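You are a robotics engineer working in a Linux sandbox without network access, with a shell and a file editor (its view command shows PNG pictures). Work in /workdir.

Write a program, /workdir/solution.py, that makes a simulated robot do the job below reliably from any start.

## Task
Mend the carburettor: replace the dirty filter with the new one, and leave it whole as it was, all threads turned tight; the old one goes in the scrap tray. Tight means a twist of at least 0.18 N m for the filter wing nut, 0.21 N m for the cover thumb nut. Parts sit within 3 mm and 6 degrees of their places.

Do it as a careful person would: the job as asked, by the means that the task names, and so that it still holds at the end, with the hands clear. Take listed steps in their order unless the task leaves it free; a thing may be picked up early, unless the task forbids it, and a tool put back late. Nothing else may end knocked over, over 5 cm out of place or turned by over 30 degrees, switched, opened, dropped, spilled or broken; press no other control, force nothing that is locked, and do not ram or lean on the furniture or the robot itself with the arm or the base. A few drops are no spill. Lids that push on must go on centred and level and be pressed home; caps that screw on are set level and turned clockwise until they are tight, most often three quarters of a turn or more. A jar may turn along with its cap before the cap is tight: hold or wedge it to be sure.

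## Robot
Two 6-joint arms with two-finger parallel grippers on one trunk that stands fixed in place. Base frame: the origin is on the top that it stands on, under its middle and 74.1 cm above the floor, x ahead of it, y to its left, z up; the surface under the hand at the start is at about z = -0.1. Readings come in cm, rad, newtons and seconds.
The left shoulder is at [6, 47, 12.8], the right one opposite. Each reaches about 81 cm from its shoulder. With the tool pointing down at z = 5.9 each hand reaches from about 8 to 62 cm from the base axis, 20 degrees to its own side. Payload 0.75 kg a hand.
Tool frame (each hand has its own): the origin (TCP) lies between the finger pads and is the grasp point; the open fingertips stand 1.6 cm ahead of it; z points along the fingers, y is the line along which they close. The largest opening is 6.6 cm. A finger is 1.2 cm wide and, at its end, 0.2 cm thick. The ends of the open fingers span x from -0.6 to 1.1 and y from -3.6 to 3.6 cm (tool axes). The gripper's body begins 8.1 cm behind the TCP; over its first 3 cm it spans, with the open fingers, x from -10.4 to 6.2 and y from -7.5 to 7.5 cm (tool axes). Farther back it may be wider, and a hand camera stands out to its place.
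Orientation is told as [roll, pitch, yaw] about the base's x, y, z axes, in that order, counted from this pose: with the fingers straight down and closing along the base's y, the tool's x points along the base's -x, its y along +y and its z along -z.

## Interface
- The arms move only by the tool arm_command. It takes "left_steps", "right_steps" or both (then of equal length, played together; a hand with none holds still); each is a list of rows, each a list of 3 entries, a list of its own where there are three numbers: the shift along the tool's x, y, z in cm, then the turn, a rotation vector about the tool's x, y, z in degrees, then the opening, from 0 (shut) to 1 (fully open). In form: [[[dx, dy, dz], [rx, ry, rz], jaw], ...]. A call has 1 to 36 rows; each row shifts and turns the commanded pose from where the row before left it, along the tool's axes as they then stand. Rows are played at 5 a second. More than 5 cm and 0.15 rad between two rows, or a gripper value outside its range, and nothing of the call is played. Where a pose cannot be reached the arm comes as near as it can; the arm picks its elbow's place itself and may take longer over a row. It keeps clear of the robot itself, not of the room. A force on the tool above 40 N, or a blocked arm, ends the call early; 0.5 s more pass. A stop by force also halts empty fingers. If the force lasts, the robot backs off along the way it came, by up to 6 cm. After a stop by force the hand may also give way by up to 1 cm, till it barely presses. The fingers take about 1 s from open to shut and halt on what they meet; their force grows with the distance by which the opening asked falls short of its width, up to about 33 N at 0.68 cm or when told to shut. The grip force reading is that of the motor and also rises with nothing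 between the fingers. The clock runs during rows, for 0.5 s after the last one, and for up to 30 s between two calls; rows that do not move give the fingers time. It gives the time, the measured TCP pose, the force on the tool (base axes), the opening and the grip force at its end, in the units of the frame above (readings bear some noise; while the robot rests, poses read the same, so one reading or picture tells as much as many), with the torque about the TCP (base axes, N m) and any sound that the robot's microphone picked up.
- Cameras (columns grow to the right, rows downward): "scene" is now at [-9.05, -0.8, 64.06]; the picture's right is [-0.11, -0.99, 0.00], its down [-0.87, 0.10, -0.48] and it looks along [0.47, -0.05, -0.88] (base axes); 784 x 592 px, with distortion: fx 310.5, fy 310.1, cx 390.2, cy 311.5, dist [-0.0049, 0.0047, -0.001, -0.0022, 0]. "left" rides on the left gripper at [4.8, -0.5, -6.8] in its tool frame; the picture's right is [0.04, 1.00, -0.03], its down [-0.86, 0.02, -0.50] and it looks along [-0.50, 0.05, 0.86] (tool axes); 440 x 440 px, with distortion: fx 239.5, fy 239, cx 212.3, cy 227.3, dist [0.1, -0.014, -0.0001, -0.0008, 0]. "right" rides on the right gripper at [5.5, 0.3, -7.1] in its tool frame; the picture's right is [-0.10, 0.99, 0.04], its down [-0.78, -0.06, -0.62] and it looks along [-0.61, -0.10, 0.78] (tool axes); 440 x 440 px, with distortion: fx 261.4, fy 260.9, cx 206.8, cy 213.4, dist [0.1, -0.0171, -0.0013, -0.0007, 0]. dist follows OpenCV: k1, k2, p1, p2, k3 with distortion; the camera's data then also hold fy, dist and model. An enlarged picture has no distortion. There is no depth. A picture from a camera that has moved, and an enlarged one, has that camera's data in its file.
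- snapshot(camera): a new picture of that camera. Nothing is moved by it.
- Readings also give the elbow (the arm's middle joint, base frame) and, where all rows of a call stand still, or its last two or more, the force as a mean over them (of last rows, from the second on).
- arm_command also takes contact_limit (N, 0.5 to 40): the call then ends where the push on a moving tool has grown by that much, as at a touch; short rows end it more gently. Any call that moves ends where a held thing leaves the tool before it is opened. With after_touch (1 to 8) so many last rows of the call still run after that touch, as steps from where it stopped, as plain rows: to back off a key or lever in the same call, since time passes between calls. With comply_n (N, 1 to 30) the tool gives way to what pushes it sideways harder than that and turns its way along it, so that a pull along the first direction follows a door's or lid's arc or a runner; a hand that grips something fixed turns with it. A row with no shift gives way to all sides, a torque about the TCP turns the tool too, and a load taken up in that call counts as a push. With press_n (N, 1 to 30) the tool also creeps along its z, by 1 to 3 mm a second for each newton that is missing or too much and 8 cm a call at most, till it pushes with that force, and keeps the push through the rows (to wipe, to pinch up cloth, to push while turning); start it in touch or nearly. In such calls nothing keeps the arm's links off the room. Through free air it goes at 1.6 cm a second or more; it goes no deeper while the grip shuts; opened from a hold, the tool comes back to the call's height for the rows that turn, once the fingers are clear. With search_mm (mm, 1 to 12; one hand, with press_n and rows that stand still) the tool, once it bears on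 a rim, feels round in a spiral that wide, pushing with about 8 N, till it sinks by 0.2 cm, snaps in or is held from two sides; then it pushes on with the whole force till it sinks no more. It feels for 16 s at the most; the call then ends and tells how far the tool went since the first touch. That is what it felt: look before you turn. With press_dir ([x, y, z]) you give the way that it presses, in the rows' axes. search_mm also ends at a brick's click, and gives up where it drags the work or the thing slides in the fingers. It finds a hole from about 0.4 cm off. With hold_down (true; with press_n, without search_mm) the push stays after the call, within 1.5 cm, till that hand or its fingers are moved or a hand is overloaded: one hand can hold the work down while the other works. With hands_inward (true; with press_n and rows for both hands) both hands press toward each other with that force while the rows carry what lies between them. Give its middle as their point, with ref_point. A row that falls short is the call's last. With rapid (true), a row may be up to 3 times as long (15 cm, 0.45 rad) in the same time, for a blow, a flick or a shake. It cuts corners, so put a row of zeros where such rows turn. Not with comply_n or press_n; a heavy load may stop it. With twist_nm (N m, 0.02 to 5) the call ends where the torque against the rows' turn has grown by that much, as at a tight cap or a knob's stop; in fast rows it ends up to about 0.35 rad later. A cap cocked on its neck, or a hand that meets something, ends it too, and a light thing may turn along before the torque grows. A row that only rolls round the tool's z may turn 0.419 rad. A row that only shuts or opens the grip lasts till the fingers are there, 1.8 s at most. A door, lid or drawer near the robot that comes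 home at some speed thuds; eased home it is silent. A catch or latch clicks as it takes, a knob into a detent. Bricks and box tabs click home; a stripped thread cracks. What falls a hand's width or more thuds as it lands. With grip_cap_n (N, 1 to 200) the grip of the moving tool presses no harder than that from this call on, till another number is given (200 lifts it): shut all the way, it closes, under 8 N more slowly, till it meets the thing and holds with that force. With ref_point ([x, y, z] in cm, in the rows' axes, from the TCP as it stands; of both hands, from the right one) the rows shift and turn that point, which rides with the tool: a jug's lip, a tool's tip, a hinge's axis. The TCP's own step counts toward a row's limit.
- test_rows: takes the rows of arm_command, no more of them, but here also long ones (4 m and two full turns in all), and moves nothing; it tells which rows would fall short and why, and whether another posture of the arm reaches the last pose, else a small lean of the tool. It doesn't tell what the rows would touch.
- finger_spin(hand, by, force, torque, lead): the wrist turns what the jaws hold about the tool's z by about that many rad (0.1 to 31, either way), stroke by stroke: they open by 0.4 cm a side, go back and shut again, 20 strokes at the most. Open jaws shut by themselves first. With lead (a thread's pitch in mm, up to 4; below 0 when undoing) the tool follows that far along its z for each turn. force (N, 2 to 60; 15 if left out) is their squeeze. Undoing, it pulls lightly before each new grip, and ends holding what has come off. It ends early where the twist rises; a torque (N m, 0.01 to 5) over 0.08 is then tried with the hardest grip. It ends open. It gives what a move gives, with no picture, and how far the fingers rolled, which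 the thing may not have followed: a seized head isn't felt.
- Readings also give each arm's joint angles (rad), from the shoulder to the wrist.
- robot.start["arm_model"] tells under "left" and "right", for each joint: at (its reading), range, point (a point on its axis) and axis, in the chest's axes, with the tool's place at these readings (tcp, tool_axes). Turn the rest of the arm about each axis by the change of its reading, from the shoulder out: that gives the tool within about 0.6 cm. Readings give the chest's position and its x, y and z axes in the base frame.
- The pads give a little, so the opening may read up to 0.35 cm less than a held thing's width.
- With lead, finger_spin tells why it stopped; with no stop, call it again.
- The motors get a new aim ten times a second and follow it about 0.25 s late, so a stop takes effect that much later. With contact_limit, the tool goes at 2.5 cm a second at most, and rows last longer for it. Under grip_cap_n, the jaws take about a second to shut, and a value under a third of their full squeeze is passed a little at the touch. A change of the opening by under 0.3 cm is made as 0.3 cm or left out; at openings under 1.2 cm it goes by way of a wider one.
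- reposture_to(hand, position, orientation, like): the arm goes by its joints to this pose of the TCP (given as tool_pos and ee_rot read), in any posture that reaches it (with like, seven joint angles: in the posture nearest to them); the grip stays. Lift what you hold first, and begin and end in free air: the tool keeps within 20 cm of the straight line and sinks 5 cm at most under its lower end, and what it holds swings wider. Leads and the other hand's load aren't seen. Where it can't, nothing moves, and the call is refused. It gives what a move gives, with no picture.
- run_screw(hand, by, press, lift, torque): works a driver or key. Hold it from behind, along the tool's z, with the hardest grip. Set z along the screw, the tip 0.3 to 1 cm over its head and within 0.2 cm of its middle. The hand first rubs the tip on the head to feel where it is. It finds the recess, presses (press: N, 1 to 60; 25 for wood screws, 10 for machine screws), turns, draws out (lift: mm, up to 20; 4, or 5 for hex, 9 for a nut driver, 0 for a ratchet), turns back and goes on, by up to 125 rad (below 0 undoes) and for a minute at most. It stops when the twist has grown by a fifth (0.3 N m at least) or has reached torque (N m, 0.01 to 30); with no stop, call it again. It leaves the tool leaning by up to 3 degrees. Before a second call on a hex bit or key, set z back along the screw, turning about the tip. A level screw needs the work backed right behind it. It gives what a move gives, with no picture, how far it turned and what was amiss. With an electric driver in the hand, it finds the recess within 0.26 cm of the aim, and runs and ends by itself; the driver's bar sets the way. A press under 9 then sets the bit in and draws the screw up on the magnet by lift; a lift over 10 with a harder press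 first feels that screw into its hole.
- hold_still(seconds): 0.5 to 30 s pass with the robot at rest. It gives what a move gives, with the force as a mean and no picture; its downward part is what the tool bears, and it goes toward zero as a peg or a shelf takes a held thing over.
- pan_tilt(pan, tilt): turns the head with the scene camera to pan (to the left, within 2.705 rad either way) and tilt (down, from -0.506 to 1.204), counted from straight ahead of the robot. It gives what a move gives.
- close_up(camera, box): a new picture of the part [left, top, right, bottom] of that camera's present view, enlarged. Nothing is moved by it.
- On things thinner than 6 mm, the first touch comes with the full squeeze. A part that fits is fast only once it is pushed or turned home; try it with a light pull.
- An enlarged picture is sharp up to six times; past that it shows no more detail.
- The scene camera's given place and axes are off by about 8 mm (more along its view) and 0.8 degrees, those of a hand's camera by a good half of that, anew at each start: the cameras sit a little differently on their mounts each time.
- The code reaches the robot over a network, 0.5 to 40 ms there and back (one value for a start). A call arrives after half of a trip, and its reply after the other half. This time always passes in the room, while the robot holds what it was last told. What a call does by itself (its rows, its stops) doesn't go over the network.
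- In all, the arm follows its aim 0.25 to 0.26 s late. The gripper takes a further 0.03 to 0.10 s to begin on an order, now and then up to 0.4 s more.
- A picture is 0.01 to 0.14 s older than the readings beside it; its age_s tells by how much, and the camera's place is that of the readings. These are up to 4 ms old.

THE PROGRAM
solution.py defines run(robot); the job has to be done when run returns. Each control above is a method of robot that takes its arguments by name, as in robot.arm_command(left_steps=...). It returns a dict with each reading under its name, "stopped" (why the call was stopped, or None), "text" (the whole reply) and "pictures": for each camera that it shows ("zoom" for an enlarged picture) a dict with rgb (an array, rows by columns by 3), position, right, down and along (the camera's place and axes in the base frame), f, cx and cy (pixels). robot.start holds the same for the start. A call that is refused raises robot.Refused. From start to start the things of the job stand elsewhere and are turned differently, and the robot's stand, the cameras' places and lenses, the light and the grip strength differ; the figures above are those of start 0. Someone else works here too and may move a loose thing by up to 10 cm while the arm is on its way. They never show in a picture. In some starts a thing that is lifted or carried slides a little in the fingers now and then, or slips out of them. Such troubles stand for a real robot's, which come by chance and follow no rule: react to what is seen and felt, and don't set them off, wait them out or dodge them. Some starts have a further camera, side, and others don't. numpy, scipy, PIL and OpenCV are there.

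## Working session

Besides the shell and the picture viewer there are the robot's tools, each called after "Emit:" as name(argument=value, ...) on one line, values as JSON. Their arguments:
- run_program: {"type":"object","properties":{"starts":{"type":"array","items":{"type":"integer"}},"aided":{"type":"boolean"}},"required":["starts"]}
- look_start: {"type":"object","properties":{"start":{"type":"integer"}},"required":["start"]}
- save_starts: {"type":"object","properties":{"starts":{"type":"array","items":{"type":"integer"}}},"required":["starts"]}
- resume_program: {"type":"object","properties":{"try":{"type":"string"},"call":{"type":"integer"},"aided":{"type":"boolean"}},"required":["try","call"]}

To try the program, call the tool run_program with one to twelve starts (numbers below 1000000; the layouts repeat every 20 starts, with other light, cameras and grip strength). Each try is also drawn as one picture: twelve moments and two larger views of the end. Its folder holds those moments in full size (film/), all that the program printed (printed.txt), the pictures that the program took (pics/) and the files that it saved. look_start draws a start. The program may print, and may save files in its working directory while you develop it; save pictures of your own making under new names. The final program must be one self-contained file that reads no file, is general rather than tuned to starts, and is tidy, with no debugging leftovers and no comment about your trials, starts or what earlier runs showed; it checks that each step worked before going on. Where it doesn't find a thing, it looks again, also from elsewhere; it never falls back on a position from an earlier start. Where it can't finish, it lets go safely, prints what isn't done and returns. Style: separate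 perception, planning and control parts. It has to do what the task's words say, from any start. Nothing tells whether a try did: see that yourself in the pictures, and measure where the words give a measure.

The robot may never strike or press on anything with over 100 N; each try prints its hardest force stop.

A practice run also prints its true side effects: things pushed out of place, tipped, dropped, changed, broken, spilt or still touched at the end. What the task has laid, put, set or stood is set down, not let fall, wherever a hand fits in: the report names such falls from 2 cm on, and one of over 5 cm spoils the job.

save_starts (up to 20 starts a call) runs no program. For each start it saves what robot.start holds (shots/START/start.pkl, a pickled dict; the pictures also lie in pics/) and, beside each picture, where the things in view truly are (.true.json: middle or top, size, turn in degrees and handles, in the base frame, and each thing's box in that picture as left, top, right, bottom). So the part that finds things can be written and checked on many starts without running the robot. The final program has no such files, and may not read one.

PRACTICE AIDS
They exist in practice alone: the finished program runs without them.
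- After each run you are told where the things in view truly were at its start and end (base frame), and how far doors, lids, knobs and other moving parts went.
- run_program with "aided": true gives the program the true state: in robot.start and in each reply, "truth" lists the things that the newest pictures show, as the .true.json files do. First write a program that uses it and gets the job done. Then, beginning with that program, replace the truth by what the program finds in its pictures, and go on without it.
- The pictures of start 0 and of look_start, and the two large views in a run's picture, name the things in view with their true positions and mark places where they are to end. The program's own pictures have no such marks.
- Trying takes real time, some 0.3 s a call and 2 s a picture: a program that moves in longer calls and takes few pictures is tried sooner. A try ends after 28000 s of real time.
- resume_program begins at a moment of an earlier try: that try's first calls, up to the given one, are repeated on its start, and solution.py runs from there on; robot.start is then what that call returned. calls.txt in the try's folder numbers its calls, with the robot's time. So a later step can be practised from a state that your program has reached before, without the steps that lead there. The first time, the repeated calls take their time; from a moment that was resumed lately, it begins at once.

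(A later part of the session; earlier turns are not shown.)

```bash
cd /workdir && wc -l src/*.py && cat src/00_head.py src/10_shapes.py
```

```text
  134 src/00_head.py
  176 src/10_shapes.py
  253 src/20_perception.py
  352 src/30_planning.py
  198 src/40_control.py
  296 src/45_skills.py
  175 src/50_job.py
 1584 total
"""Change the air filter of a mower carburettor with a two-armed robot.

The file has five parts: models (the arms' kinematics and the things' shapes),
perception (shapes fitted to pictures, calibration of the arms), planning (clear
hand poses, routes and parking places), control (one arm's moves) and the job.
Lengths are in cm, angles in rad, poses are 4 x 4 matrices in the base frame.
"""
import itertools
from dataclasses import dataclass, field, replace

import cv2
import numpy as np
from scipy.optimize import least_squares
from scipy.spatial import ConvexHull
from scipy.spatial.transform import Rotation

DEG = np.pi / 180
UP = np.array([0.0, 0.0, 1.0])


class Trouble(Exception):
    """A step did not work."""


class Dropped(Trouble):
    """The held part has left the fingers."""

    def __init__(self, part, position):
        super().__init__(f"the {part.name} slipped from the fingers")
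        self.part, self.position = part, position


# ======================================================================================
# Models: poses and kinematics
# ======================================================================================

def pose(position=(0, 0, 0), turn=(0, 0, 0)):
    """The pose at a position, turned by a rotation vector."""
    matrix = np.eye(4)
    matrix[:3, :3] = cv2.Rodrigues(np.array(turn, float))[0]
    matrix[:3, 3] = position
    return matrix


def about_y(angle):
    return pose(turn=(0, angle, 0))


def about_z(angle):
    return pose(turn=(0, 0, angle))


def inverse(matrix):
    return np.linalg.inv(matrix)


def apply(matrix, points):
    return np.asarray(points, float) @ matrix[:3, :3].T + matrix[:3, 3]


def turn_of(matrix):
    return Rotation.from_matrix(matrix[:3, :3]).as_rotvec()


def nudged(matrix, shift=(0, 0, 0), turn=(0, 0, 0)):
    """The pose shifted, and turned about its own origin, along the base's axes."""
    result = pose(turn=turn) @ matrix
    result[:3, 3] = matrix[:3, 3] + shift
    return result


def norm(vectors):
    return np.linalg.norm(vectors, axis=-1)


def bearing(vector):
    return np.arctan2(vector[1], vector[0])


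def heading(angle):
    return np.array([np.cos(angle), np.sin(angle), 0.0])


def wrap(angle, period=2 * np.pi):
    return (angle + period / 2) % period - period / 2


def jacobian(function, x, step=1e-5):
    value = function(x)
    return np.array([(function(x + step * e) - value) / step for e in np.eye(len(x))]).T


class Kinematics:
    """One arm: nominal, as the robot reads it, and true, as calibrated."""

    UPPER_ARM, FOREARM, HAND = 30.585, 30.0, 20.0
    ELBOW_CRANK = 0.196
    LOWEST = np.array([-2.9, -1.4, 0.24, -2.8, 0.25, -2.92])
    HIGHEST = np.array([2.9, 1.36, 2.7, 2.8, 2.17, 2.92])

    def __init__(self, shoulder):
        self.shoulder = shoulder
        self.offsets = np.zeros(6)
        self.shift = np.zeros(3)
        self.camera_error = np.eye(4)

    def nominal_pose(self, q):
        elbow = pose(self.shoulder, q[0] * UP) @ about_y(q[1])
        wrist = elbow @ pose(self.UPPER_ARM * UP, (0, q[2], 0)) @ pose(self.FOREARM * UP, q[3] * UP)
        return wrist @ about_y(q[4]) @ pose(self.HAND * UP, q[5] * UP)

    def nominal_joints(self, tool):
        a, b = self.UPPER_ARM, self.FOREARM
        wrist = tool[:3, 3] - self.HAND * tool[:3, 2] - self.shoulder
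        span = np.clip(norm(wrist), 1.0, a + b - 1e-3)
        pitch = np.arccos(wrist[2] / norm(wrist)) - np.arccos((a * a + span ** 2 - b * b) / (2 * a * span))
        bend = np.arccos((span ** 2 - a * a - b * b) / (2 * a * b))
        m = (about_z(bearing(wrist)) @ about_y(pitch + bend)).T @ tool
        return np.array([bearing(wrist), pitch, bend, np.arctan2(m[1, 2], m[0, 2]),
                         np.arccos(np.clip(m[2, 2], -1, 1)), np.arctan2(m[2, 1], -m[2, 0])])

    def true_pose(self, q):
        return pose(self.shift) @ self.nominal_pose(q + self.offsets)

    def true_joints(self, tool):
        return self.nominal_joints(pose(-self.shift) @ tool) - self.offsets

    def reaches(self, tool):
        q = self.true_joints(tool)
        return bool(np.all(q > self.LOWEST) and np.all(q < self.HIGHEST))

    def true_camera(self, q, given):
        """Where the hand's camera truly is when the robot gives its pose as `given`."""
        return self.true_pose(q) @ self.camera_error @ inverse(self.nominal_pose(q)) @ given


# ======================================================================================
# Models: shapes of the things
# ======================================================================================

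def lathe(*profile, sides=40):
    """Corners of a body of revolution from (radius, height) pairs."""
    angles = np.arange(sides) * 2 * np.pi / sides
    return np.array([(r * np.cos(a), r * np.sin(a), z) for r, z in profile for a in angles])


def cylinder(radius, bottom, top, sides=40):
    return lathe((radius, bottom), (radius, top), sides=sides)


def slab(outline, thickness):
    """Corners of an outline in the x-z plane, thickened along y."""
    return np.array([(x, side * thickness / 2, z) for x, z in outline for side in (-1, 1)])


def rectangle(length, width, height):
    return np.array([(x * length / 2, y * width / 2, height) for x, y in ((1, 1), (-1, 1), (-1, -1), (1, -1))])


class Solid:
    """A convex body, with a colour if it has a dependable one."""

    def __init__(self, corners, colour=None):
        hull = ConvexHull(corners)
        self.corners, self.colour = corners, colour
        self.planes = np.unique(hull.equations.round(6), axis=0)
        self.edges = []
        for face, neighbours in enumerate(hull.neighbors):
            for opposite, other in enumerate(neighbours):
                a, b = hull.equations[[face, other], :3]
                if face < other and a @ b < 1 - 1e-6:
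                    start, end = corners[np.delete(hull.simplices[face], opposite)]
                    self.edges.append((start, end, a, b, a @ b < 0.75, 1.0))

    def entry(self, eye, rays):
        """At what multiple of each ray it enters the body; infinite if it misses."""
        along = rays @ self.planes[:, :3].T + 1e-12
        crossing = -(self.planes[:, :3] @ eye + self.planes[:, 3] + 0.02) / along
        enter = np.where(along < 0, crossing, 0).max(axis=1)
        leave = np.where(along > 0, crossing, np.inf).min(axis=1)
        return np.where(enter < leave, enter, np.inf)


def mark(loop, facing=1, weight=3.0):
    """Edges of a closed line, such as a hole's rim, on an upper or a lower face."""
    return [(a, b, facing * UP, facing * UP, True, weight) for a, b in zip(loop, np.roll(loop, 1, axis=0))]


class Shape:
    """A thing made of solids; its origin is the middle of its foot.

    `period` is the turn about its axis after which it looks the same, 0 if it is round.
    """

    def __init__(self, solids, marks=(), period=0.0):
        self.solids, self.period = solids, period
        edges = [edge for solid in solids for edge in solid.edges] + list(marks)
        self.starts, self.ends, self.faces_a, self.faces_b, self.sharp, self.weights = map(np.array, zip(*edges))
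        self.corners = np.vstack([solid.corners for solid in solids])
        low, high = self.corners.min(axis=0), self.corners.max(axis=0)
        self.middle, self.size, self.height = (low + high) / 2, (high - low).max(), high[2]

    def entries(self, eye, points):
        return np.array([solid.entry(eye, points - eye) for solid in self.solids])

    def hides(self, eye, points):
        return self.entries(eye, points).min(axis=0) < 1

    def outline(self, eye, count):
        """Points and directions of the edges that are seen from the eye."""
        front_a = np.sum((eye - self.starts) * self.faces_a, axis=1) > 0
        front_b = np.sum((eye - self.starts) * self.faces_b, axis=1) > 0
        drawn = (front_a != front_b) | (self.sharp & front_a)
        starts, spans = self.starts[drawn], (self.ends - self.starts)[drawn]
        lengths = self.weights[drawn] * norm(np.cross(starts - eye, spans)) / norm(starts - eye) ** 2
        spread = np.interp((np.arange(count) + 0.5) / count * lengths.sum(),
                           np.r_[0, np.cumsum(lengths)], np.arange(len(lengths) + 1))
        index = spread.astype(int)
        points = starts[index] + (spread - index)[:, None] * spans[index]
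        seen = ~self.hides(eye, points)
        return points[seen], spans[index][seen]

    def patches(self, eye):
        """For each colour, surface points of that colour that are seen from the eye."""
        patches = {}
        for index, solid in enumerate(self.solids):
            if solid.colour:
                picks = solid.corners[np.arange(24) * 37 % len(solid.corners)]
                middle = solid.corners.mean(axis=0)
                inside = middle + np.linspace(0.3, 0.85, 24)[:, None] * (picks - middle)
                entries = self.entries(eye, inside)
                first = entries.argmin(axis=0) == index
                if first.sum() >= 3:
                    patches[solid.colour] = eye + (inside - eye)[first] * entries[index, first, None]
        return patches


SEAT_HEIGHT, FILTER_HEIGHT, COVER_HEIGHT, STUD_HEIGHT = 8.8, 5.8, 9.2, 18.7
FINGERTIPS = np.array([0.0, 0.0, 1.6])   # in the tool's frame
FULL_GRIP = 200                          # N: a cap that leaves the grip its whole strength


def thumb_nut_solids(foot=0.0):
    return [Solid(lathe((1.5, 0.25), (1.59, 0.33), (1.59, 1.52), (1.42, 1.6), sides=10) + foot * UP),
            Solid(cylinder(1.245, foot, foot + 0.5))]


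def brass_ring(height, facing=1):
    return mark(lathe((0.535, height)), facing) + mark(lathe((0.335, height)), facing, 1.5)


def cover_solids(foot=0.0):
    return [Solid(lathe((4.3, 0), (4.3, 6.7), (4.2, 7.12), (3.9, 7.38), (2.0, 7.6)) + foot * UP, "red"),
            Solid(lathe((2.0, 7.6), (2.0, 9.1), (1.9, COVER_HEIGHT)) + foot * UP)]


def filter_shape(colour):
    return Shape([Solid(cylinder(2.8, 0, 0.5)), Solid(cylinder(2.7, 0.4, 5.4), colour),
                  Solid(cylinder(2.8, 5.3, FILTER_HEIGHT))], mark(lathe((0.45, FILTER_HEIGHT)), weight=5.0))


def wing_nut_shape():
    wing = slab([(0.7, 0.15), (0.9, 0.15), (1.7, 0.7), (1.9, 1.25), (1.8, 1.6), (1.4, 1.7), (1, 1.5), (0.7, 0.9)], 0.3)
    return Shape([Solid(cylinder(0.8, 0, 0.8)), Solid(wing), Solid(wing * (-1, 1, 1))],
                 mark(lathe((0.425, 0.8))) + mark(lathe((0.425, 0)), -1), period=np.pi)


def fingers_shape(gap):
    """The two fingers in the tool's frame, a little oversized, as they hide things from the camera."""
    sections = ((1.85, -0.8, 0.8, 0.5), (-3.0, -2.1, 2.2, 2.4), (-6.0, -2.9, 3.6, 2.8))
    finger = np.array([(x, gap / 2 + y, z) for z, left, right, thick in sections
                       for x in (left, right) for y in (-0.15, thick)])
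    return Shape([Solid(finger), Solid(finger * (1, -1, 1))])


DISH = Solid(cylinder(4.72, 8.4, 9.4))
CARBURETTOR = Shape([DISH, *cover_solids(SEAT_HEIGHT), *thumb_nut_solids(18.03)], brass_ring(19.63), period=36 * DEG)
BARE_STUD = Shape([DISH, Solid(cylinder(0.34, SEAT_HEIGHT, STUD_HEIGHT, sides=12))])
LEAFLET = Shape([Solid(slab([(0, 0.3), (15, 26.3), (0.1, 0.3)], 42))], period=2 * np.pi)


@dataclass(frozen=True)
class Part:
    """A loose thing and how it is held."""
    name: str
    shape: Shape
    seat: float = 0.0          # height of its foot over the table when it is fitted
    grip_height: float = 0.0   # height of the finger pads over its foot
    grip_width: float = 0.0
    grip_force: float = 0.0
    holes: tuple = (0.0,)      # heights over its foot of the holes that the stud must find
    pitch: float = 0.0         # of its thread, if it is a nut
    flats: float = 0.0         # the hand's yaw against a nut's at which the pads lie on two flats

    @property
    def lean(self):
        """How far it may lean on the stud."""
        return 5 * DEG if self.pitch else 0.0


THUMB_NUT = Part("thumb nut", Shape(thumb_nut_solids(), brass_ring(1.6) + brass_ring(0, -1), period=36 * DEG),
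                 SEAT_HEIGHT + COVER_HEIGHT, 1.05, 2.95, FULL_GRIP, pitch=0.1)
WING_NUT = Part("wing nut", wing_nut_shape(), SEAT_HEIGHT + FILTER_HEIGHT, 0.85, 1.42, FULL_GRIP,
                pitch=0.125, flats=22.5 * DEG)
COVER = Part("cover", Shape(cover_solids(), mark(lathe((0.36, COVER_HEIGHT)), weight=5.0)),
             SEAT_HEIGHT, 8.65, 3.9, 28, holes=(8.75,))
DIRTY_FILTER = Part("dirty filter", filter_shape("dark"), SEAT_HEIGHT, 4.6, 5.5, 18, holes=(0.0, 5.3))
NEW_FILTER = replace(DIRTY_FILTER, name="new filter", shape=filter_shape("yellow"))
TRAY = Part("scrap tray", Shape([Solid(np.vstack([rectangle(13, 11, 0), rectangle(13, 11, 3.2)]), "blue")],
                                mark(rectangle(12, 10, 3.2), weight=0.5), period=np.pi))
```

```bash
cd /workdir && cat src/20_perception.py
```

```text
# ======================================================================================
# Perception: shapes fitted to pictures
# ======================================================================================

HUES = {"red": (0, 24), "yellow": (42, 17), "blue": (215, 28)}
SURE = 0.4   # the least score of a sighting that is believed
STANDING = (2.0, 2.0, 0.1, 0.2 * DEG, 0.2 * DEG, 20 * DEG)
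ROUGHLY_STANDING = (2.0, 2.0, 1.0, 4 * DEG, 4 * DEG, 20 * DEG)
ON_THREAD = (0.2, 0.2, 1.0, 0.2 * DEG, 0.2 * DEG, 20 * DEG)
ON_STUD = (0.3, 0.3, 1.0, 3 * DEG, 3 * DEG, 20 * DEG)
IN_HAND = (0.5, 0.5, 0.2, 2 * DEG, 2 * DEG, 20 * DEG)


def given_pose(data):
    """The pose that the robot gives for a picture's camera."""
    axes = np.array([data["right"], data["down"], data["along"]]).T
    return pose(data["position"], Rotation.from_matrix(axes).as_rotvec())


class Picture:
    """An undistorted picture with its camera's pose and what stands in front of the lens."""

    def __init__(self, data, camera, blockers=(), joints=None):
        self.rgb = data["rgb"].astype(np.float32)
        self.focal, self.centre = data["f"], np.array([data["cx"], data["cy"]])
        self.given, self.camera, self.eye = given_pose(data), camera, camera[:3, 3]
        self.blockers, self.joints = blockers, joints
        self.maps = {}

    def project(self, points, camera=None):
        camera = self.camera if camera is None else camera
        local = (points - camera[:3, 3]) @ camera[:3, :3]
        return local[..., :2] / np.maximum(local[..., 2:], 0.1) * self.focal + self.centre

    def pixels_per_cm(self, point):
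        return self.focal / max((point - self.eye) @ self.camera[:3, 2], 1.0)

    def shows(self, points):
        pixels = self.project(points)
        shown = np.all((pixels > 2) & (pixels < np.array(self.rgb.shape[1::-1]) - 3), axis=1)
        for shape, place in self.blockers:
            shown &= ~shape.hides(apply(inverse(place), self.eye), apply(inverse(place), points))
        return shown

    def edge_map(self, blur):
        """Twice the edges' angle at each pixel as a complex number; its size nears 1 at a clear edge."""
        blur = 1.3 ** round(np.log(max(blur, 0.7)) / np.log(1.3))
        if blur not in self.maps:
            dy, dx = np.gradient(cv2.GaussianBlur(self.rgb, (0, 0), blur) * blur, axis=(0, 1))
            doubled = np.sum((dx + 1j * dy) ** 2, axis=2)
            self.maps[blur] = np.pad(doubled / (np.abs(doubled) + 40), 1).astype(np.complex64)
        return self.maps[blur]

    def colour_map(self, colour):
        if colour not in self.maps:
            smooth = cv2.GaussianBlur(self.rgb, (0, 0), 1.0)
            hue, saturation, value = cv2.split(cv2.cvtColor(smooth, cv2.COLOR_RGB2HSV))
            if colour == "dark":
                found = value < 0.6 * np.percentile(value, 85)
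            else:
                middle, spread = HUES[colour]
                found = (np.abs(wrap(hue - middle, 360)) < spread) & (saturation > 0.38) & (value > 25)
            self.maps[colour] = np.pad(found, 1)
        return self.maps[colour]

    def sample(self, padded_map, points):
        pixels = np.clip(self.project(points) + 1.5, 0, np.array(padded_map.shape[::-1]) - 1).astype(np.int32)
        return padded_map[pixels[..., 1], pixels[..., 0]]

    def outline(self, shape, place, count):
        """The shape's edge points that show here, their normals in the picture, and their share of all."""
        points, spans = shape.outline(apply(inverse(place), self.eye), count)
        shown = self.shows(apply(place, points))
        points, spans = points[shown], spans[shown]
        along = self.project(apply(place, points + 0.01 * spans)) - self.project(apply(place, points))
        return points, along[:, ::-1] * (1, -1) / (norm(along)[:, None] + 1e-12), shown.mean()


@dataclass
class Sighting:
    """Where a shape was seen, how well it fits, and the edge points that say so."""
    place: np.ndarray
    score: float
    picture: Picture
    points: np.ndarray
    normals: np.ndarray
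    pixels: np.ndarray

    def misfit(self, place, camera=None):
        return np.sum((self.picture.project(apply(place, self.points), camera) - self.pixels) * self.normals, axis=1)


def likeness(picture, shape, place, shifts, blur_cm, count):
    """How well the shape's edges and colours match the picture at each shift from the place, up to 1."""
    points, normals, share = picture.outline(shape, place, count)
    if share < 0.25 or len(points) < 8:
        return np.zeros(len(shifts))
    edges = picture.edge_map(blur_cm * picture.pixels_per_cm(apply(place, shape.middle)))
    expected = (normals[:, 0] - 1j * normals[:, 1]) ** 2
    score = (picture.sample(edges, apply(place, points) + shifts[:, None]) @ expected).real / len(points)
    for colour, patch in shape.patches(apply(inverse(place), picture.eye)).items():
        patch = apply(place, patch)
        patch = patch[picture.shows(patch)]
        if len(patch) >= 3:
            coloured = picture.sample(picture.colour_map(colour), patch + shifts[:, None]).mean(axis=1)
            score *= np.minimum(0.3 + coloured, 1)
    return score * min(0.5 + share, 1)


def match_edges(picture, shape, place, reach):
    """Pair the shape's edge points with the picture's best edge within `reach` pixels across them."""
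    points, normals, _ = picture.outline(shape, place, 260)
    pixels = picture.project(apply(place, points))
    if len(points) == 0:
        return points, normals, pixels
    across = np.arange(-reach - 2, reach + 2.1, 0.5)
    along = np.arange(-2, 3)[:, None, None] * normals[:, ::-1] * (1, -1)
    grid = ((pixels + along)[:, :, None] + across[:, None] * normals[:, None]).astype(np.float32)
    profiles = np.mean([cv2.remap(picture.rgb, g, None, cv2.INTER_LINEAR, borderMode=cv2.BORDER_REPLICATE)
                        for g in grid], axis=0)
    slopes = norm(profiles[:, 4:] - profiles[:, :-4])
    before, here, after, across = slopes[:, :-2], slopes[:, 1:-1], slopes[:, 2:], across[3:-3]
    merit = (here >= before) & (here > after)
    best = np.arange(len(points)), (merit * here / (here + 25) * np.exp(-(across / reach) ** 2)).argmax(axis=1)
    clear = merit[best] & (here[best] > 5)
    fraction = (after - before)[best] / (4 * (2 * here - before - after)[best] + 1e-6)
    pixels = pixels + (across[best[1]] + fraction)[:, None] * normals
    return points[clear], normals[clear], pixels[clear]


def refine(picture, shape, guess, freedom, slack):
    """Fit the shape's pose to the edges near the guess; `freedom` is how far each coordinate may go."""
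    pivot = pose(shape.middle)
    scale = picture.pixels_per_cm(apply(guess, shape.middle))

    def placed(x):
        return nudged(guess @ pivot, *np.split(x * freedom, 2)) @ inverse(pivot)

    x = np.zeros(6)
    for reach in np.maximum(slack * scale * np.array([1.0, 0.7, 0.45, 0.25, 0.15]), 2.5):
        sighting = Sighting(guess, 0.0, picture, *match_edges(picture, shape, placed(x), reach))
        if len(sighting.points) < 15:
            return sighting
        slope = jacobian(lambda v: sighting.misfit(placed(v)), x)
        for _ in range(5):
            misfit = sighting.misfit(placed(x))
            weighted = slope.T / (1 + (misfit / (0.25 * reach)) ** 2) / reach ** 2
            x = x - np.linalg.solve(weighted @ slope + np.eye(6), weighted @ misfit + x)
    score = likeness(picture, shape, placed(x), np.zeros((1, 3)), slack / 8, 200)[0]
    return replace(sighting, place=placed(x), score=score)


def spins(shape, place, step):
    """The place turned about the vertical in all the ways that look different."""
    upright = abs(place[2, 2]) > 0.99
    period = shape.period if upright else 2 * np.pi
    count = int(np.ceil(period * shape.size / 3 / step)) or 1
    return [nudged(place, turn=period * i / count * UP) for i in range(count)]


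def locate(picture, shape, guess, radius, freedom=STANDING, step=None, heights=(0.0,), turned=True, allowed=None,
           least=SURE):
    """The best sighting of the shape within `radius` of the guess, or None.

    `allowed` may tell for an array of foot positions which of them are possible.
    """
    step = step or min(shape.size, 16) / 24
    tile = min(radius, 0.12 * norm(guess[:3, 3] - picture.eye))
    ticks = np.arange(-np.ceil(tile / step), np.ceil(tile / step) + 1) * step
    shifts = np.array(list(itertools.product(ticks, ticks, heights)))
    ticks = np.arange(-round(radius / tile / 2 - 1e-6), round(radius / tile / 2 - 1e-6) + 1) * 2 * tile
    candidates = []
    for x, y in itertools.product(ticks, ticks):
        centre = nudged(guess, (x, y, 0))
        usable = shifts[norm(shifts[:, :2] + (x, y)) <= radius + step]
        if allowed:
            usable = usable[allowed(centre[:3, 3] + usable)]
        for place in (spins(shape, centre, step) if turned else [centre]) if len(usable) else ():
            scores = likeness(picture, shape, place, usable, 0.5 * step, 90)
            scores *= 1 - 0.1 * norm(usable[:, :2] + (x, y)) / (radius + step)
            candidates.append((scores.max(), nudged(place, usable[scores.argmax()])))
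    candidates.sort(key=lambda candidate: -candidate[0])
    sightings = [refine(picture, shape, place, np.array(freedom), 1.5 * step)
                 for score, place in candidates[:5] if score > max(0.1, 0.75 * candidates[0][0])]
    return max((s for s in sightings if s.score > least), key=lambda s: s.score, default=None)


class Camera:
    """Takes enlarged pictures of chosen spots."""

    def __init__(self, robot, name, data):
        self.robot, self.name = robot, name
        self.focal, self.centre = data["f"], np.array([data["cx"], data["cy"]])
        self.size = np.array(data["rgb"].shape[1::-1])

    def close_up(self, camera, point, radius):
        local = apply(inverse(camera), point)
        depth = max(local[2], 1.0)
        half = np.clip(self.focal * radius * norm(local) / depth ** 2 / self.size[1], 1 / 12, 1 / 2) * self.size
        middle = np.clip(local[:2] / depth * self.focal + self.centre, half, self.size - half)
        box = [int(round(v)) for v in (*(middle - half), *(middle + half))]
        return self.robot.close_up(camera=self.name, box=box)["pictures"]["zoom"]


class SceneCamera(Camera):
    """The camera on the mast; `shift` brings what it sees into line with the arms."""

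    def __init__(self, robot):
        super().__init__(robot, "scene", robot.start["pictures"]["scene"])
        self.given, self.shift = given_pose(robot.start["pictures"]["scene"]), np.zeros(3)

    def turn(self, pan, tilt):
        """Turn the head and take a picture of all that it sees."""
        self.robot.pan_tilt(pan=pan, tilt=tilt)
        return self.look(np.zeros(3), np.inf)

    def look(self, point, radius, blockers=()):
        data = self.close_up(pose(self.shift) @ self.given, point, radius)
        self.given = given_pose(data)
        return Picture(data, pose(self.shift) @ self.given, blockers)


def calibrate(kinematics, mount, sightings, touch=None):
    """Fit an arm's joint offsets and its camera's seat to sightings of the closed carburettor.

    `touch` are the joints at which the fingertips touched its top.
    Returns the carburettor's place and each sighting's median misfit in pixels.
    """
    spread = np.r_[np.array([1, 1, 4, 4, 3]) * DEG, [0.4] * 3, [0.6 * DEG] * 3, [3.0] * 3]
    first = sightings[0].place[:3, 3]
    yaws = [bearing(sighting.place[:, 0]) for sighting in sightings]

    def adopt(x):
        offsets, seat, lean, moved = np.split(x * spread, [5, 8, 11])
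        kinematics.offsets = np.r_[0, offsets]
        kinematics.camera_error = mount @ pose(seat, lean) @ inverse(mount)
        foot = first + moved
        return foot, [s.misfit(pose(foot, yaw * UP), kinematics.true_camera(s.picture.joints, s.picture.given))
                      for s, yaw in zip(sightings, yaws)]

    def residuals(x, softness):
        foot, misfits = adopt(x)
        misfit = np.concatenate(misfits)
        gap = 0 if touch is None else apply(kinematics.true_pose(touch), FINGERTIPS)[2] - foot[2] - CARBURETTOR.height
        return np.r_[0.5 * misfit / (1 + (misfit / softness) ** 2) ** 0.4, x, gap / 0.002]

    x = np.zeros(len(spread))
    for softness in (50.0, 1.0):
        x = least_squares(residuals, x, args=(softness,), max_nfev=20).x
    foot, misfits = adopt(x)
    return pose(foot, yaws[-1] * UP), [np.median(np.abs(misfit)) for misfit in misfits]
```

```bash
cd /workdir && cat src/30_planning.py
```

```text
# ======================================================================================
# Planning: what is where, clear hand poses, routes and carries
# ======================================================================================

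OPEN = 6.6   # the fingers' widest gap
PADS = 0.9   # how far ahead of the TCP the middle of a grip lies
ROLLS = np.arange(-160, 161, 20) * DEG
TILTS = np.array([0, 10, 20, -10, 30, -20, -30, 45, -45]) * DEG

MAST = [Solid(cylinder(4.7, -1, 10, sides=12)),
        Solid(np.vstack([lathe((2.4, 8), sides=12), lathe((2.4, 55), sides=12) + (-14, 0, 0)]))]
ARM_BASE = Solid(cylinder(9.0, -14, 4, sides=12))
EASEL = Solid(slab([(-0.5, 0), (14.5, 27), (20, 27), (20, 0)], 43))
PLATE = Solid(cylinder(7.7, 0, 1.1, sides=12))
BODY = Solid(cylinder(5.3, 0, 9.4, sides=12))
STUD = Solid(cylinder(1.0, 0, STUD_HEIGHT, sides=12))
BULKS = {part: [Solid(cylinder(1.03 * norm(part.shape.corners[:, :2]).max(), 0, part.shape.height, sides=12))]
         for part in (THUMB_NUT, COVER, WING_NUT, DIRTY_FILTER, NEW_FILTER)}
BULKS[TRAY] = [Solid(wall * (side, side, 1)) for side in (-1, 1)
               for wall in (box(0.6, 11, 3.2) + (6.2, 0, 0), box(13, 0.6, 3.2) + (0, 5.2, 0))]


def hand_pose(position, yaw, tilt=0.0):
    """A pose with the fingers closing level; they point down, and by `tilt` along the yaw."""
    return pose(position, yaw * UP) @ about_y(np.pi - tilt)


def yaw_and_tilt(tool):
    yaw = bearing(tool[:, 1]) - np.pi / 2
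    return yaw, np.arctan2(tool[:3, 2] @ heading(yaw), -tool[2, 2])


def hover_pose(tool):
    """From here the hand looks at a part before it closes in to the given pose."""
    return nudged(tool @ pose(-3 * UP), 2 * UP)


def hand_spheres(gap):
    """Spheres (x, y, z, radius) that fill the gripper, in the tool's frame."""
    sections = ((1.3, -0.35, 0.35, 0.3), (0, -0.6, 0.6, 0.45), (-2, -1.0, 1.0, 0.8), (-4, -1.3, 1.4, 1.1),
                (-6.3, -1.6, 2.1, 1.3))
    fingers = [(x, side * (gap / 2 + r), z, r) for z, left, right, r in sections
               for x in (left, right) for side in (-1, 1)]
    rail = [(x, y, -9.7, 1.8) for x in (-1, 1) for y in (-6, -3, 0, 3, 6)]
    camera_and_motor = [(5.3, 0, -7.2, 1.5), (3.2, 0, -8.5, 1.2), (-8, 0, -12.6, 3.2), (-4.5, 0, -12.5, 2.4)]
    return np.array(fingers + rail + camera_and_motor + [(0, 0, z, 4.0) for z in (-13.5, -17, -20.5)])


@dataclass(frozen=True)
class Pick:
    """How the hand comes to a part."""
    part: Part
    grip: Grip
    yaw: float
    tilt: float = 0.0

    def tool(self, place):
        """The hand's pose for gripping the part at this place, with the fingertips off the ground."""
        point = apply(place, self.grip.height * UP)
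        depth = (FINGERTIPS[2] - PADS) * np.cos(self.tilt) + 0.6 * abs(np.sin(self.tilt))
        point[2] = max(point[2], self.part.shape.footing(place)[2] + depth + 0.1)
        return hand_pose(point, self.yaw, self.tilt) @ pose(-PADS * UP)

    def aligned(self, place):
        """The pick turned to the nearest yaw that the grip allows at this place."""
        if lies(place):
            wanted = bearing(place[:, 2])
        else:
            wanted = self.yaw if self.grip.yaw is None else bearing(place[:, 0]) + self.grip.yaw
        return replace(self, yaw=self.yaw + wrap(wanted - self.yaw, np.pi))


def lies(place):
    return abs(place[2, 2]) < 0.8


@dataclass(frozen=True)
class Site:
    """Where a part is taken from or put."""
    footing: np.ndarray
    lift: float = 3.0      # how far it must rise there to be free
    on_stud: bool = False
    lying: bool = False    # whether it is put on its side
    yaw: float = 0.0       # of the hand that puts it

    def tool(self, part, hold):
        """The hand's pose for having a part here that it holds like that."""
        yaw, tilt = yaw_and_tilt(inverse(hold))
        place = about_z(self.yaw) @ about_y(self.lying * np.sign(tilt) * np.pi / 2) @ about_z(-yaw)
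        return pose(self.footing - part.shape.footing(place)) @ place @ inverse(hold)


@dataclass
class World:
    """What is known of the bench. A thing that is not held is fitted, has a place or is missing."""
    shoulders: list
    carburettor: np.ndarray = None
    leaflet: np.ndarray = None
    fitted: list = field(default_factory=list)
    places: dict = field(default_factory=dict)
    missing: dict = field(default_factory=dict)   # where each was last known to be

    @property
    def axis(self):
        """Where the stud's axis meets the table."""
        return self.carburettor[:3, 3]

    def seat(self, part):
        return pose(self.axis + part.seat * UP)

    def place_of(self, part):
        return self.seat(part) if part in self.fitted else self.places[part]

    def remove(self, part):
        self.places.pop(part, None)
        self.fitted = [other for other in self.fitted if other is not part]

    def miss(self, part):
        self.missing[part] = self.place_of(part)[:3, 3]
        self.remove(part)

    def under(self, point):
        return np.r_[point[:2], self.axis[2]]

    def stud_site(self, part):
        return Site(self.axis + part.seat * UP, STUD_HEIGHT + 1.2 - part.seat, on_stud=True)

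    def tray_site(self):
        return Site(apply(self.places[TRAY], 0.35 * UP), 4.5)

    def site_at(self, part, place):
        footing = part.shape.footing(place)
        return self.stud_site(part) if norm(self.under(footing) - self.axis) < 2 else Site(footing)

    def in_tray(self, part):
        local = apply(inverse(self.places[TRAY]), part.shape.footing(self.places[part]))
        return bool(np.all(np.abs(local) < (4.5, 3.5, 1.5)))

    def before_leaflet(self, points):
        local = apply(inverse(self.leaflet), points)
        return (local[:, 0] < 0) | (np.abs(local[:, 1]) > 25)

    def from_shoulders(self, points):
        return norm(points[:, None, :2] - np.array(self.shoulders)[:, :2]).min(axis=1)

    def on_bench(self, points):
        """Which of these points lie where a loose thing can be."""
        clear_of_robot = (points[:, 0] > -10) & (self.from_shoulders(points) > 11) & (norm(points[:, :2]) > 4.5)
        return clear_of_robot & self.before_leaflet(points)

    def obstacles(self, ignore=()):
        """(solid, place) pairs of everything but the ignored things; the stud stands for all that is on it."""
        found = [(solid, np.eye(4)) for solid in MAST] + [(ARM_BASE, pose(s)) for s in self.shoulders]
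        if self.carburettor is not None:
            found += [(EASEL, self.leaflet)]
            found += [(solid, self.carburettor) for solid in (PLATE, BODY, STUD) if solid not in ignore]
        things = [*self.places, *(() if STUD in ignore else self.fitted)]
        return found + [(solid, self.place_of(part)) for part in things if part not in ignore for solid in BULKS[part]]

    def blockers(self, sought):
        """(shape, place) pairs of what may hide the sought thing."""
        others = [part for part in (*self.places, *self.fitted) if part not in (sought, TRAY)]
        return [(part.shape, self.place_of(part)) for part in others] + [(BARE_STUD, self.carburettor)]


class Planner:
    """Plans for one arm among fixed obstacles; `load` are points of what it holds, in the tool's frame."""

    ROUTE_LEAN = 15 * DEG

    def __init__(self, kinematics, obstacles, gap=OPEN, load=()):
        self.kinematics = kinematics
        self.planes = np.vstack([solid.planes @ inverse(place) for solid, place in obstacles])
        self.firsts = np.cumsum([0] + [len(solid.planes) for solid, _ in obstacles[:-1]])
        self.spheres = np.vstack([hand_spheres(gap)] + [(*point, 0.0) for point in load])

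    def distances(self, points):
        heights = points @ self.planes[:, :3].T + self.planes[:, 3]
        return np.maximum.reduceat(heights, self.firsts, axis=1).min(axis=1)

    def clearance(self, tool):
        q = self.kinematics.true_joints(tool)
        forearm = heading(q[0]) * np.sin(q[1] + q[2]) + UP * np.cos(q[1] + q[2])
        arm = apply(tool, -Kinematics.HAND * UP) - np.outer((6, 12, 18), forearm)
        distances = self.distances(np.vstack([apply(tool, self.spheres[:, :3]), arm]))
        return (distances - np.r_[self.spheres[:, 3], 4, 4, 3]).min()

    def room(self, tools, most_lean=0.0):
        """The least clearance of these poses; minus infinity if one is out of reach."""
        least = np.inf
        for tool in tools:
            tool = self.kinematics.within_reach(tool, most_lean)
            if tool is None:
                return -np.inf
            least = min(least, self.clearance(tool))
        return least

    def polar(self, tool):
        """A pose as radius and bearing from the shoulder, height, roll against that bearing, and tilt."""
        yaw, tilt = yaw_and_tilt(tool)
        out = self.kinematics.outward(tool[:3, 3])
        return np.array([norm(tool[:2, 3] - self.kinematics.shoulder[:2]), out, tool[2, 3], wrap(yaw - out), tilt])

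    def waypoint(self, radius, out, height, roll, tilt):
        """The pose with these polar coordinates, leant and drawn in as far as the arm needs; or None."""
        for nearer in np.arange(radius, radius - 20, -1.0):
            position = self.kinematics.shoulder * (1, 1, 0) + nearer * heading(out) + height * UP
            tool = self.kinematics.within_reach(hand_pose(position, out + roll, tilt), self.ROUTE_LEAN)
            if tool is not None:
                return tool
        return None

    def path(self, corners, margins):
        """Poses from corner to corner, or None if a stretch comes nearer to something than its margin."""
        path = []
        for a, b, margin in zip(corners, corners[1:], margins):
            change = b - a
            steps = max(norm(change[:3] * (1, max(a[0], b[0]), 1)) / 1.8, np.abs(change[3:]).max() / 0.11)
            for corner in np.linspace(a, b, int(np.ceil(steps)) + 1)[1:]:
                path.append(self.waypoint(*corner))
                if path[-1] is None or self.clearance(path[-1]) < margin:
                    return None
        return path

    def route(self, start, goal):
        """Poses along a clear way: up, round the shoulder (drawn in if need be), and down."""
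        first, last = self.polar(start), self.polar(goal)
        tight = np.array([self.clearance(start), self.clearance(goal)]) - 0.6
        ways = []
        if norm(start[:3, 3] - goal[:3, 3]) < 3 and np.abs(first - last)[3:].max() < 0.5:
            ways.append(([first, last], [min(2.5, *tight)]))
        for margin, drawn_in, rise in itertools.product((2.5, 1.2, 0.3), (np.inf, 36, 27), (0, 2, 4, 7, 10, 15, 22)):
            up, down = (np.r_[end[:2], max(first[2], last[2]) + rise, end[3:]] for end in (first, last))
            inner = [np.r_[min(top[0], drawn_in), top[1:]] for top in (up, down)]
            leaving, arriving = np.minimum(tight, margin)
            ways.append(([first, up, *inner, down, last], [leaving, margin, margin, margin, arriving]))
        for corners, margins in ways:
            path = self.path(corners, margins)
            if path is not None:
                return path
        raise Trouble("no clear way for the arm")

    def ranked(self, options, tools, site, lean):
        """The options whose hand poses will do for taking or putting a part at the site, the best first."""
        merits = []
        for tool in tools:
            room = self.room([nudged(tool, site.lift * UP), hover_pose(tool), tool], lean)
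            roll = abs(self.polar(tool)[3])
            merits.append(min(room, 3.5) - 0.4 * roll if room > 0.7 and roll < 150 * DEG else -np.inf)
        return [options[index] for index in np.argsort(merits)[::-1] if merits[index] > -np.inf]

    def stroke(self, part, seat):
        """The widest span of yaws through which the hand can turn a nut on its seat."""
        yaws = self.kinematics.outward(seat[:3, 3]) + ROLLS
        clear = {yaw: self.room([Pick(part, part.grips[0], yaw).tool(seat)], part.lean) > 1.2 for yaw in yaws}
        longest = max((list(run) for free, run in itertools.groupby(yaws, clear.get) if free), key=len, default=[0.0])
        if longest[-1] - longest[0] < np.pi - 1e-6:
            raise Trouble(f"no room to turn the {part.name}")
        return longest[0], longest[-1]

    def viewpoints(self, mount, point, spots, count):
        """Hand poses, as unlike as can be, in which the point lies at one of these spots of the camera's frame."""
        tools = []
        for roll, tilt, spot in itertools.product(ROLLS[1::2], np.arange(-15, 46, 15) * DEG, spots):
            tool = hand_pose((0, 0, 0), self.kinematics.outward(point) + roll, tilt)
            tool[:3, 3] = point - apply(tool @ mount, spot)
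            if self.room([tool]) > 4.0 and abs(self.polar(tool)[3]) < ROLLS[-1]:
                tools.append(tool)
        if not tools:
            return []
        joints = np.array([self.kinematics.true_joints(tool) for tool in tools]) * (3, 2, 1, 2, 2, 0.8)
        chosen = [norm(joints - np.median(joints, axis=0)).argmin()]
        while len(chosen) < min(count, len(tools)):
            chosen.append(norm(joints[:, None] - joints[chosen]).min(axis=1).argmax())
        return [tools[index] for index in chosen]


class Reach:
    """Tells how one arm can take and put parts in the world as it stands."""

    def __init__(self, kinematics, world):
        self.kinematics, self.world = kinematics, world

    def planner(self, *ignore):
        return Planner(self.kinematics, self.world.obstacles(ignore))

    def ranked(self, options, tools, part, site):
        planner = self.planner(part, PLATE, STUD if site.on_stud else None)
        return planner.ranked(options, tools, site, part.lean * site.on_stud)

    def picks(self, part, place, grip, tilt):
        """The picks with this grip and tilt that will do, the best first."""
        yaws = self.kinematics.outward(place[:3, 3]) + ROLLS
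        picks = [Pick(part, grip, yaw, tilt).aligned(place) for yaw in yaws]
        picks = list({round(wrap(pick.yaw), 3): pick for pick in picks}.values())
        return self.ranked(picks, [pick.tool(place) for pick in picks], part, self.world.site_at(part, place))

    def put(self, part, hold, site):
        """The site with the best yaw for putting a part there that is held like that, or None."""
        tilt = abs(yaw_and_tilt(site.tool(part, hold))[1])
        if tilt > (55 if not site.on_stud else 7 if part.pitch else 35) * DEG:
            return None
        sites = [replace(site, yaw=yaw) for yaw in self.kinematics.outward(site.footing) + ROLLS]
        return next(iter(self.ranked(sites, [option.tool(part, hold) for option in sites], part, site)), None)

    def free_sites(self, part, lying=False):
        """Bare places on the table between the arms with room round them, the handiest first."""
        world = self.world
        spots = np.array(list(itertools.product(np.arange(6, 41, 3.0), np.arange(-36, 37, 3.0), [world.axis[2]])))
        room = self.planner(part).distances(spots + 0.5 * UP) - part.shape.size / 2
        cost = norm(spots - world.under(world.axis + self.kinematics.shoulder) / 2) + 3 * np.maximum(7.5 - room, 0)
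        usable = (room > 3.5) & (world.from_shoulders(spots) > 23)
        return [Site(spot, lying=lying) for spot in spots[usable][cost[usable].argsort()]]


@dataclass
class Carry:
    """One arm's taking of a part and putting it at a site, where it then has `place`."""
    reach: Reach
    pick: Pick
    site: Site
    place: np.ndarray


def carries(reaches, part, place, sites):
    """All ways to carry a part from its place to one of the sites, those with the least tilt of the hand first."""
    holds = []
    for grip, tilt, reach in itertools.product(part.grips[-1:] if lies(place) else part.grips, TILTS, reaches):
        for pick in reach.picks(part, place, grip, tilt)[:2 if lies(place) else 1]:
            hold = inverse(pick.tool(place)) @ place
            slant = abs(yaw_and_tilt(inverse(hold))[1])
            if slant <= grip.most_tilt:
                holds.append((round(max(abs(tilt), slant) + 0.2 * (tilt < 0) + (not grip.firm), 1), reach, pick, hold))
    for _, reach, pick, hold in sorted(holds, key=lambda entry: entry[0]):
        for site in sites:
            site = reach.put(part, hold, site) if pick.grip.firm or not site.on_stud else None
            if site:
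                yield Carry(reach, pick, site, site.tool(part, hold) @ hold)


def plan_carry(reaches, finishers, part, place, goal, stops):
    """The first carry of a way to the goal with so many stops on the table, or None.

    One of the finishers makes the last carry, and the part stands upright for it.
    """
    if stops == 0:
        return next(carries(finishers, part, place, [goal]), None)
    options = carries(reaches, part, place, finishers[0].free_sites(part, lying=stops > 1))
    return next((carry for carry in itertools.islice(options, 300)
                 if plan_carry(reaches, finishers, part, carry.place, goal, stops - 1)), None)
```

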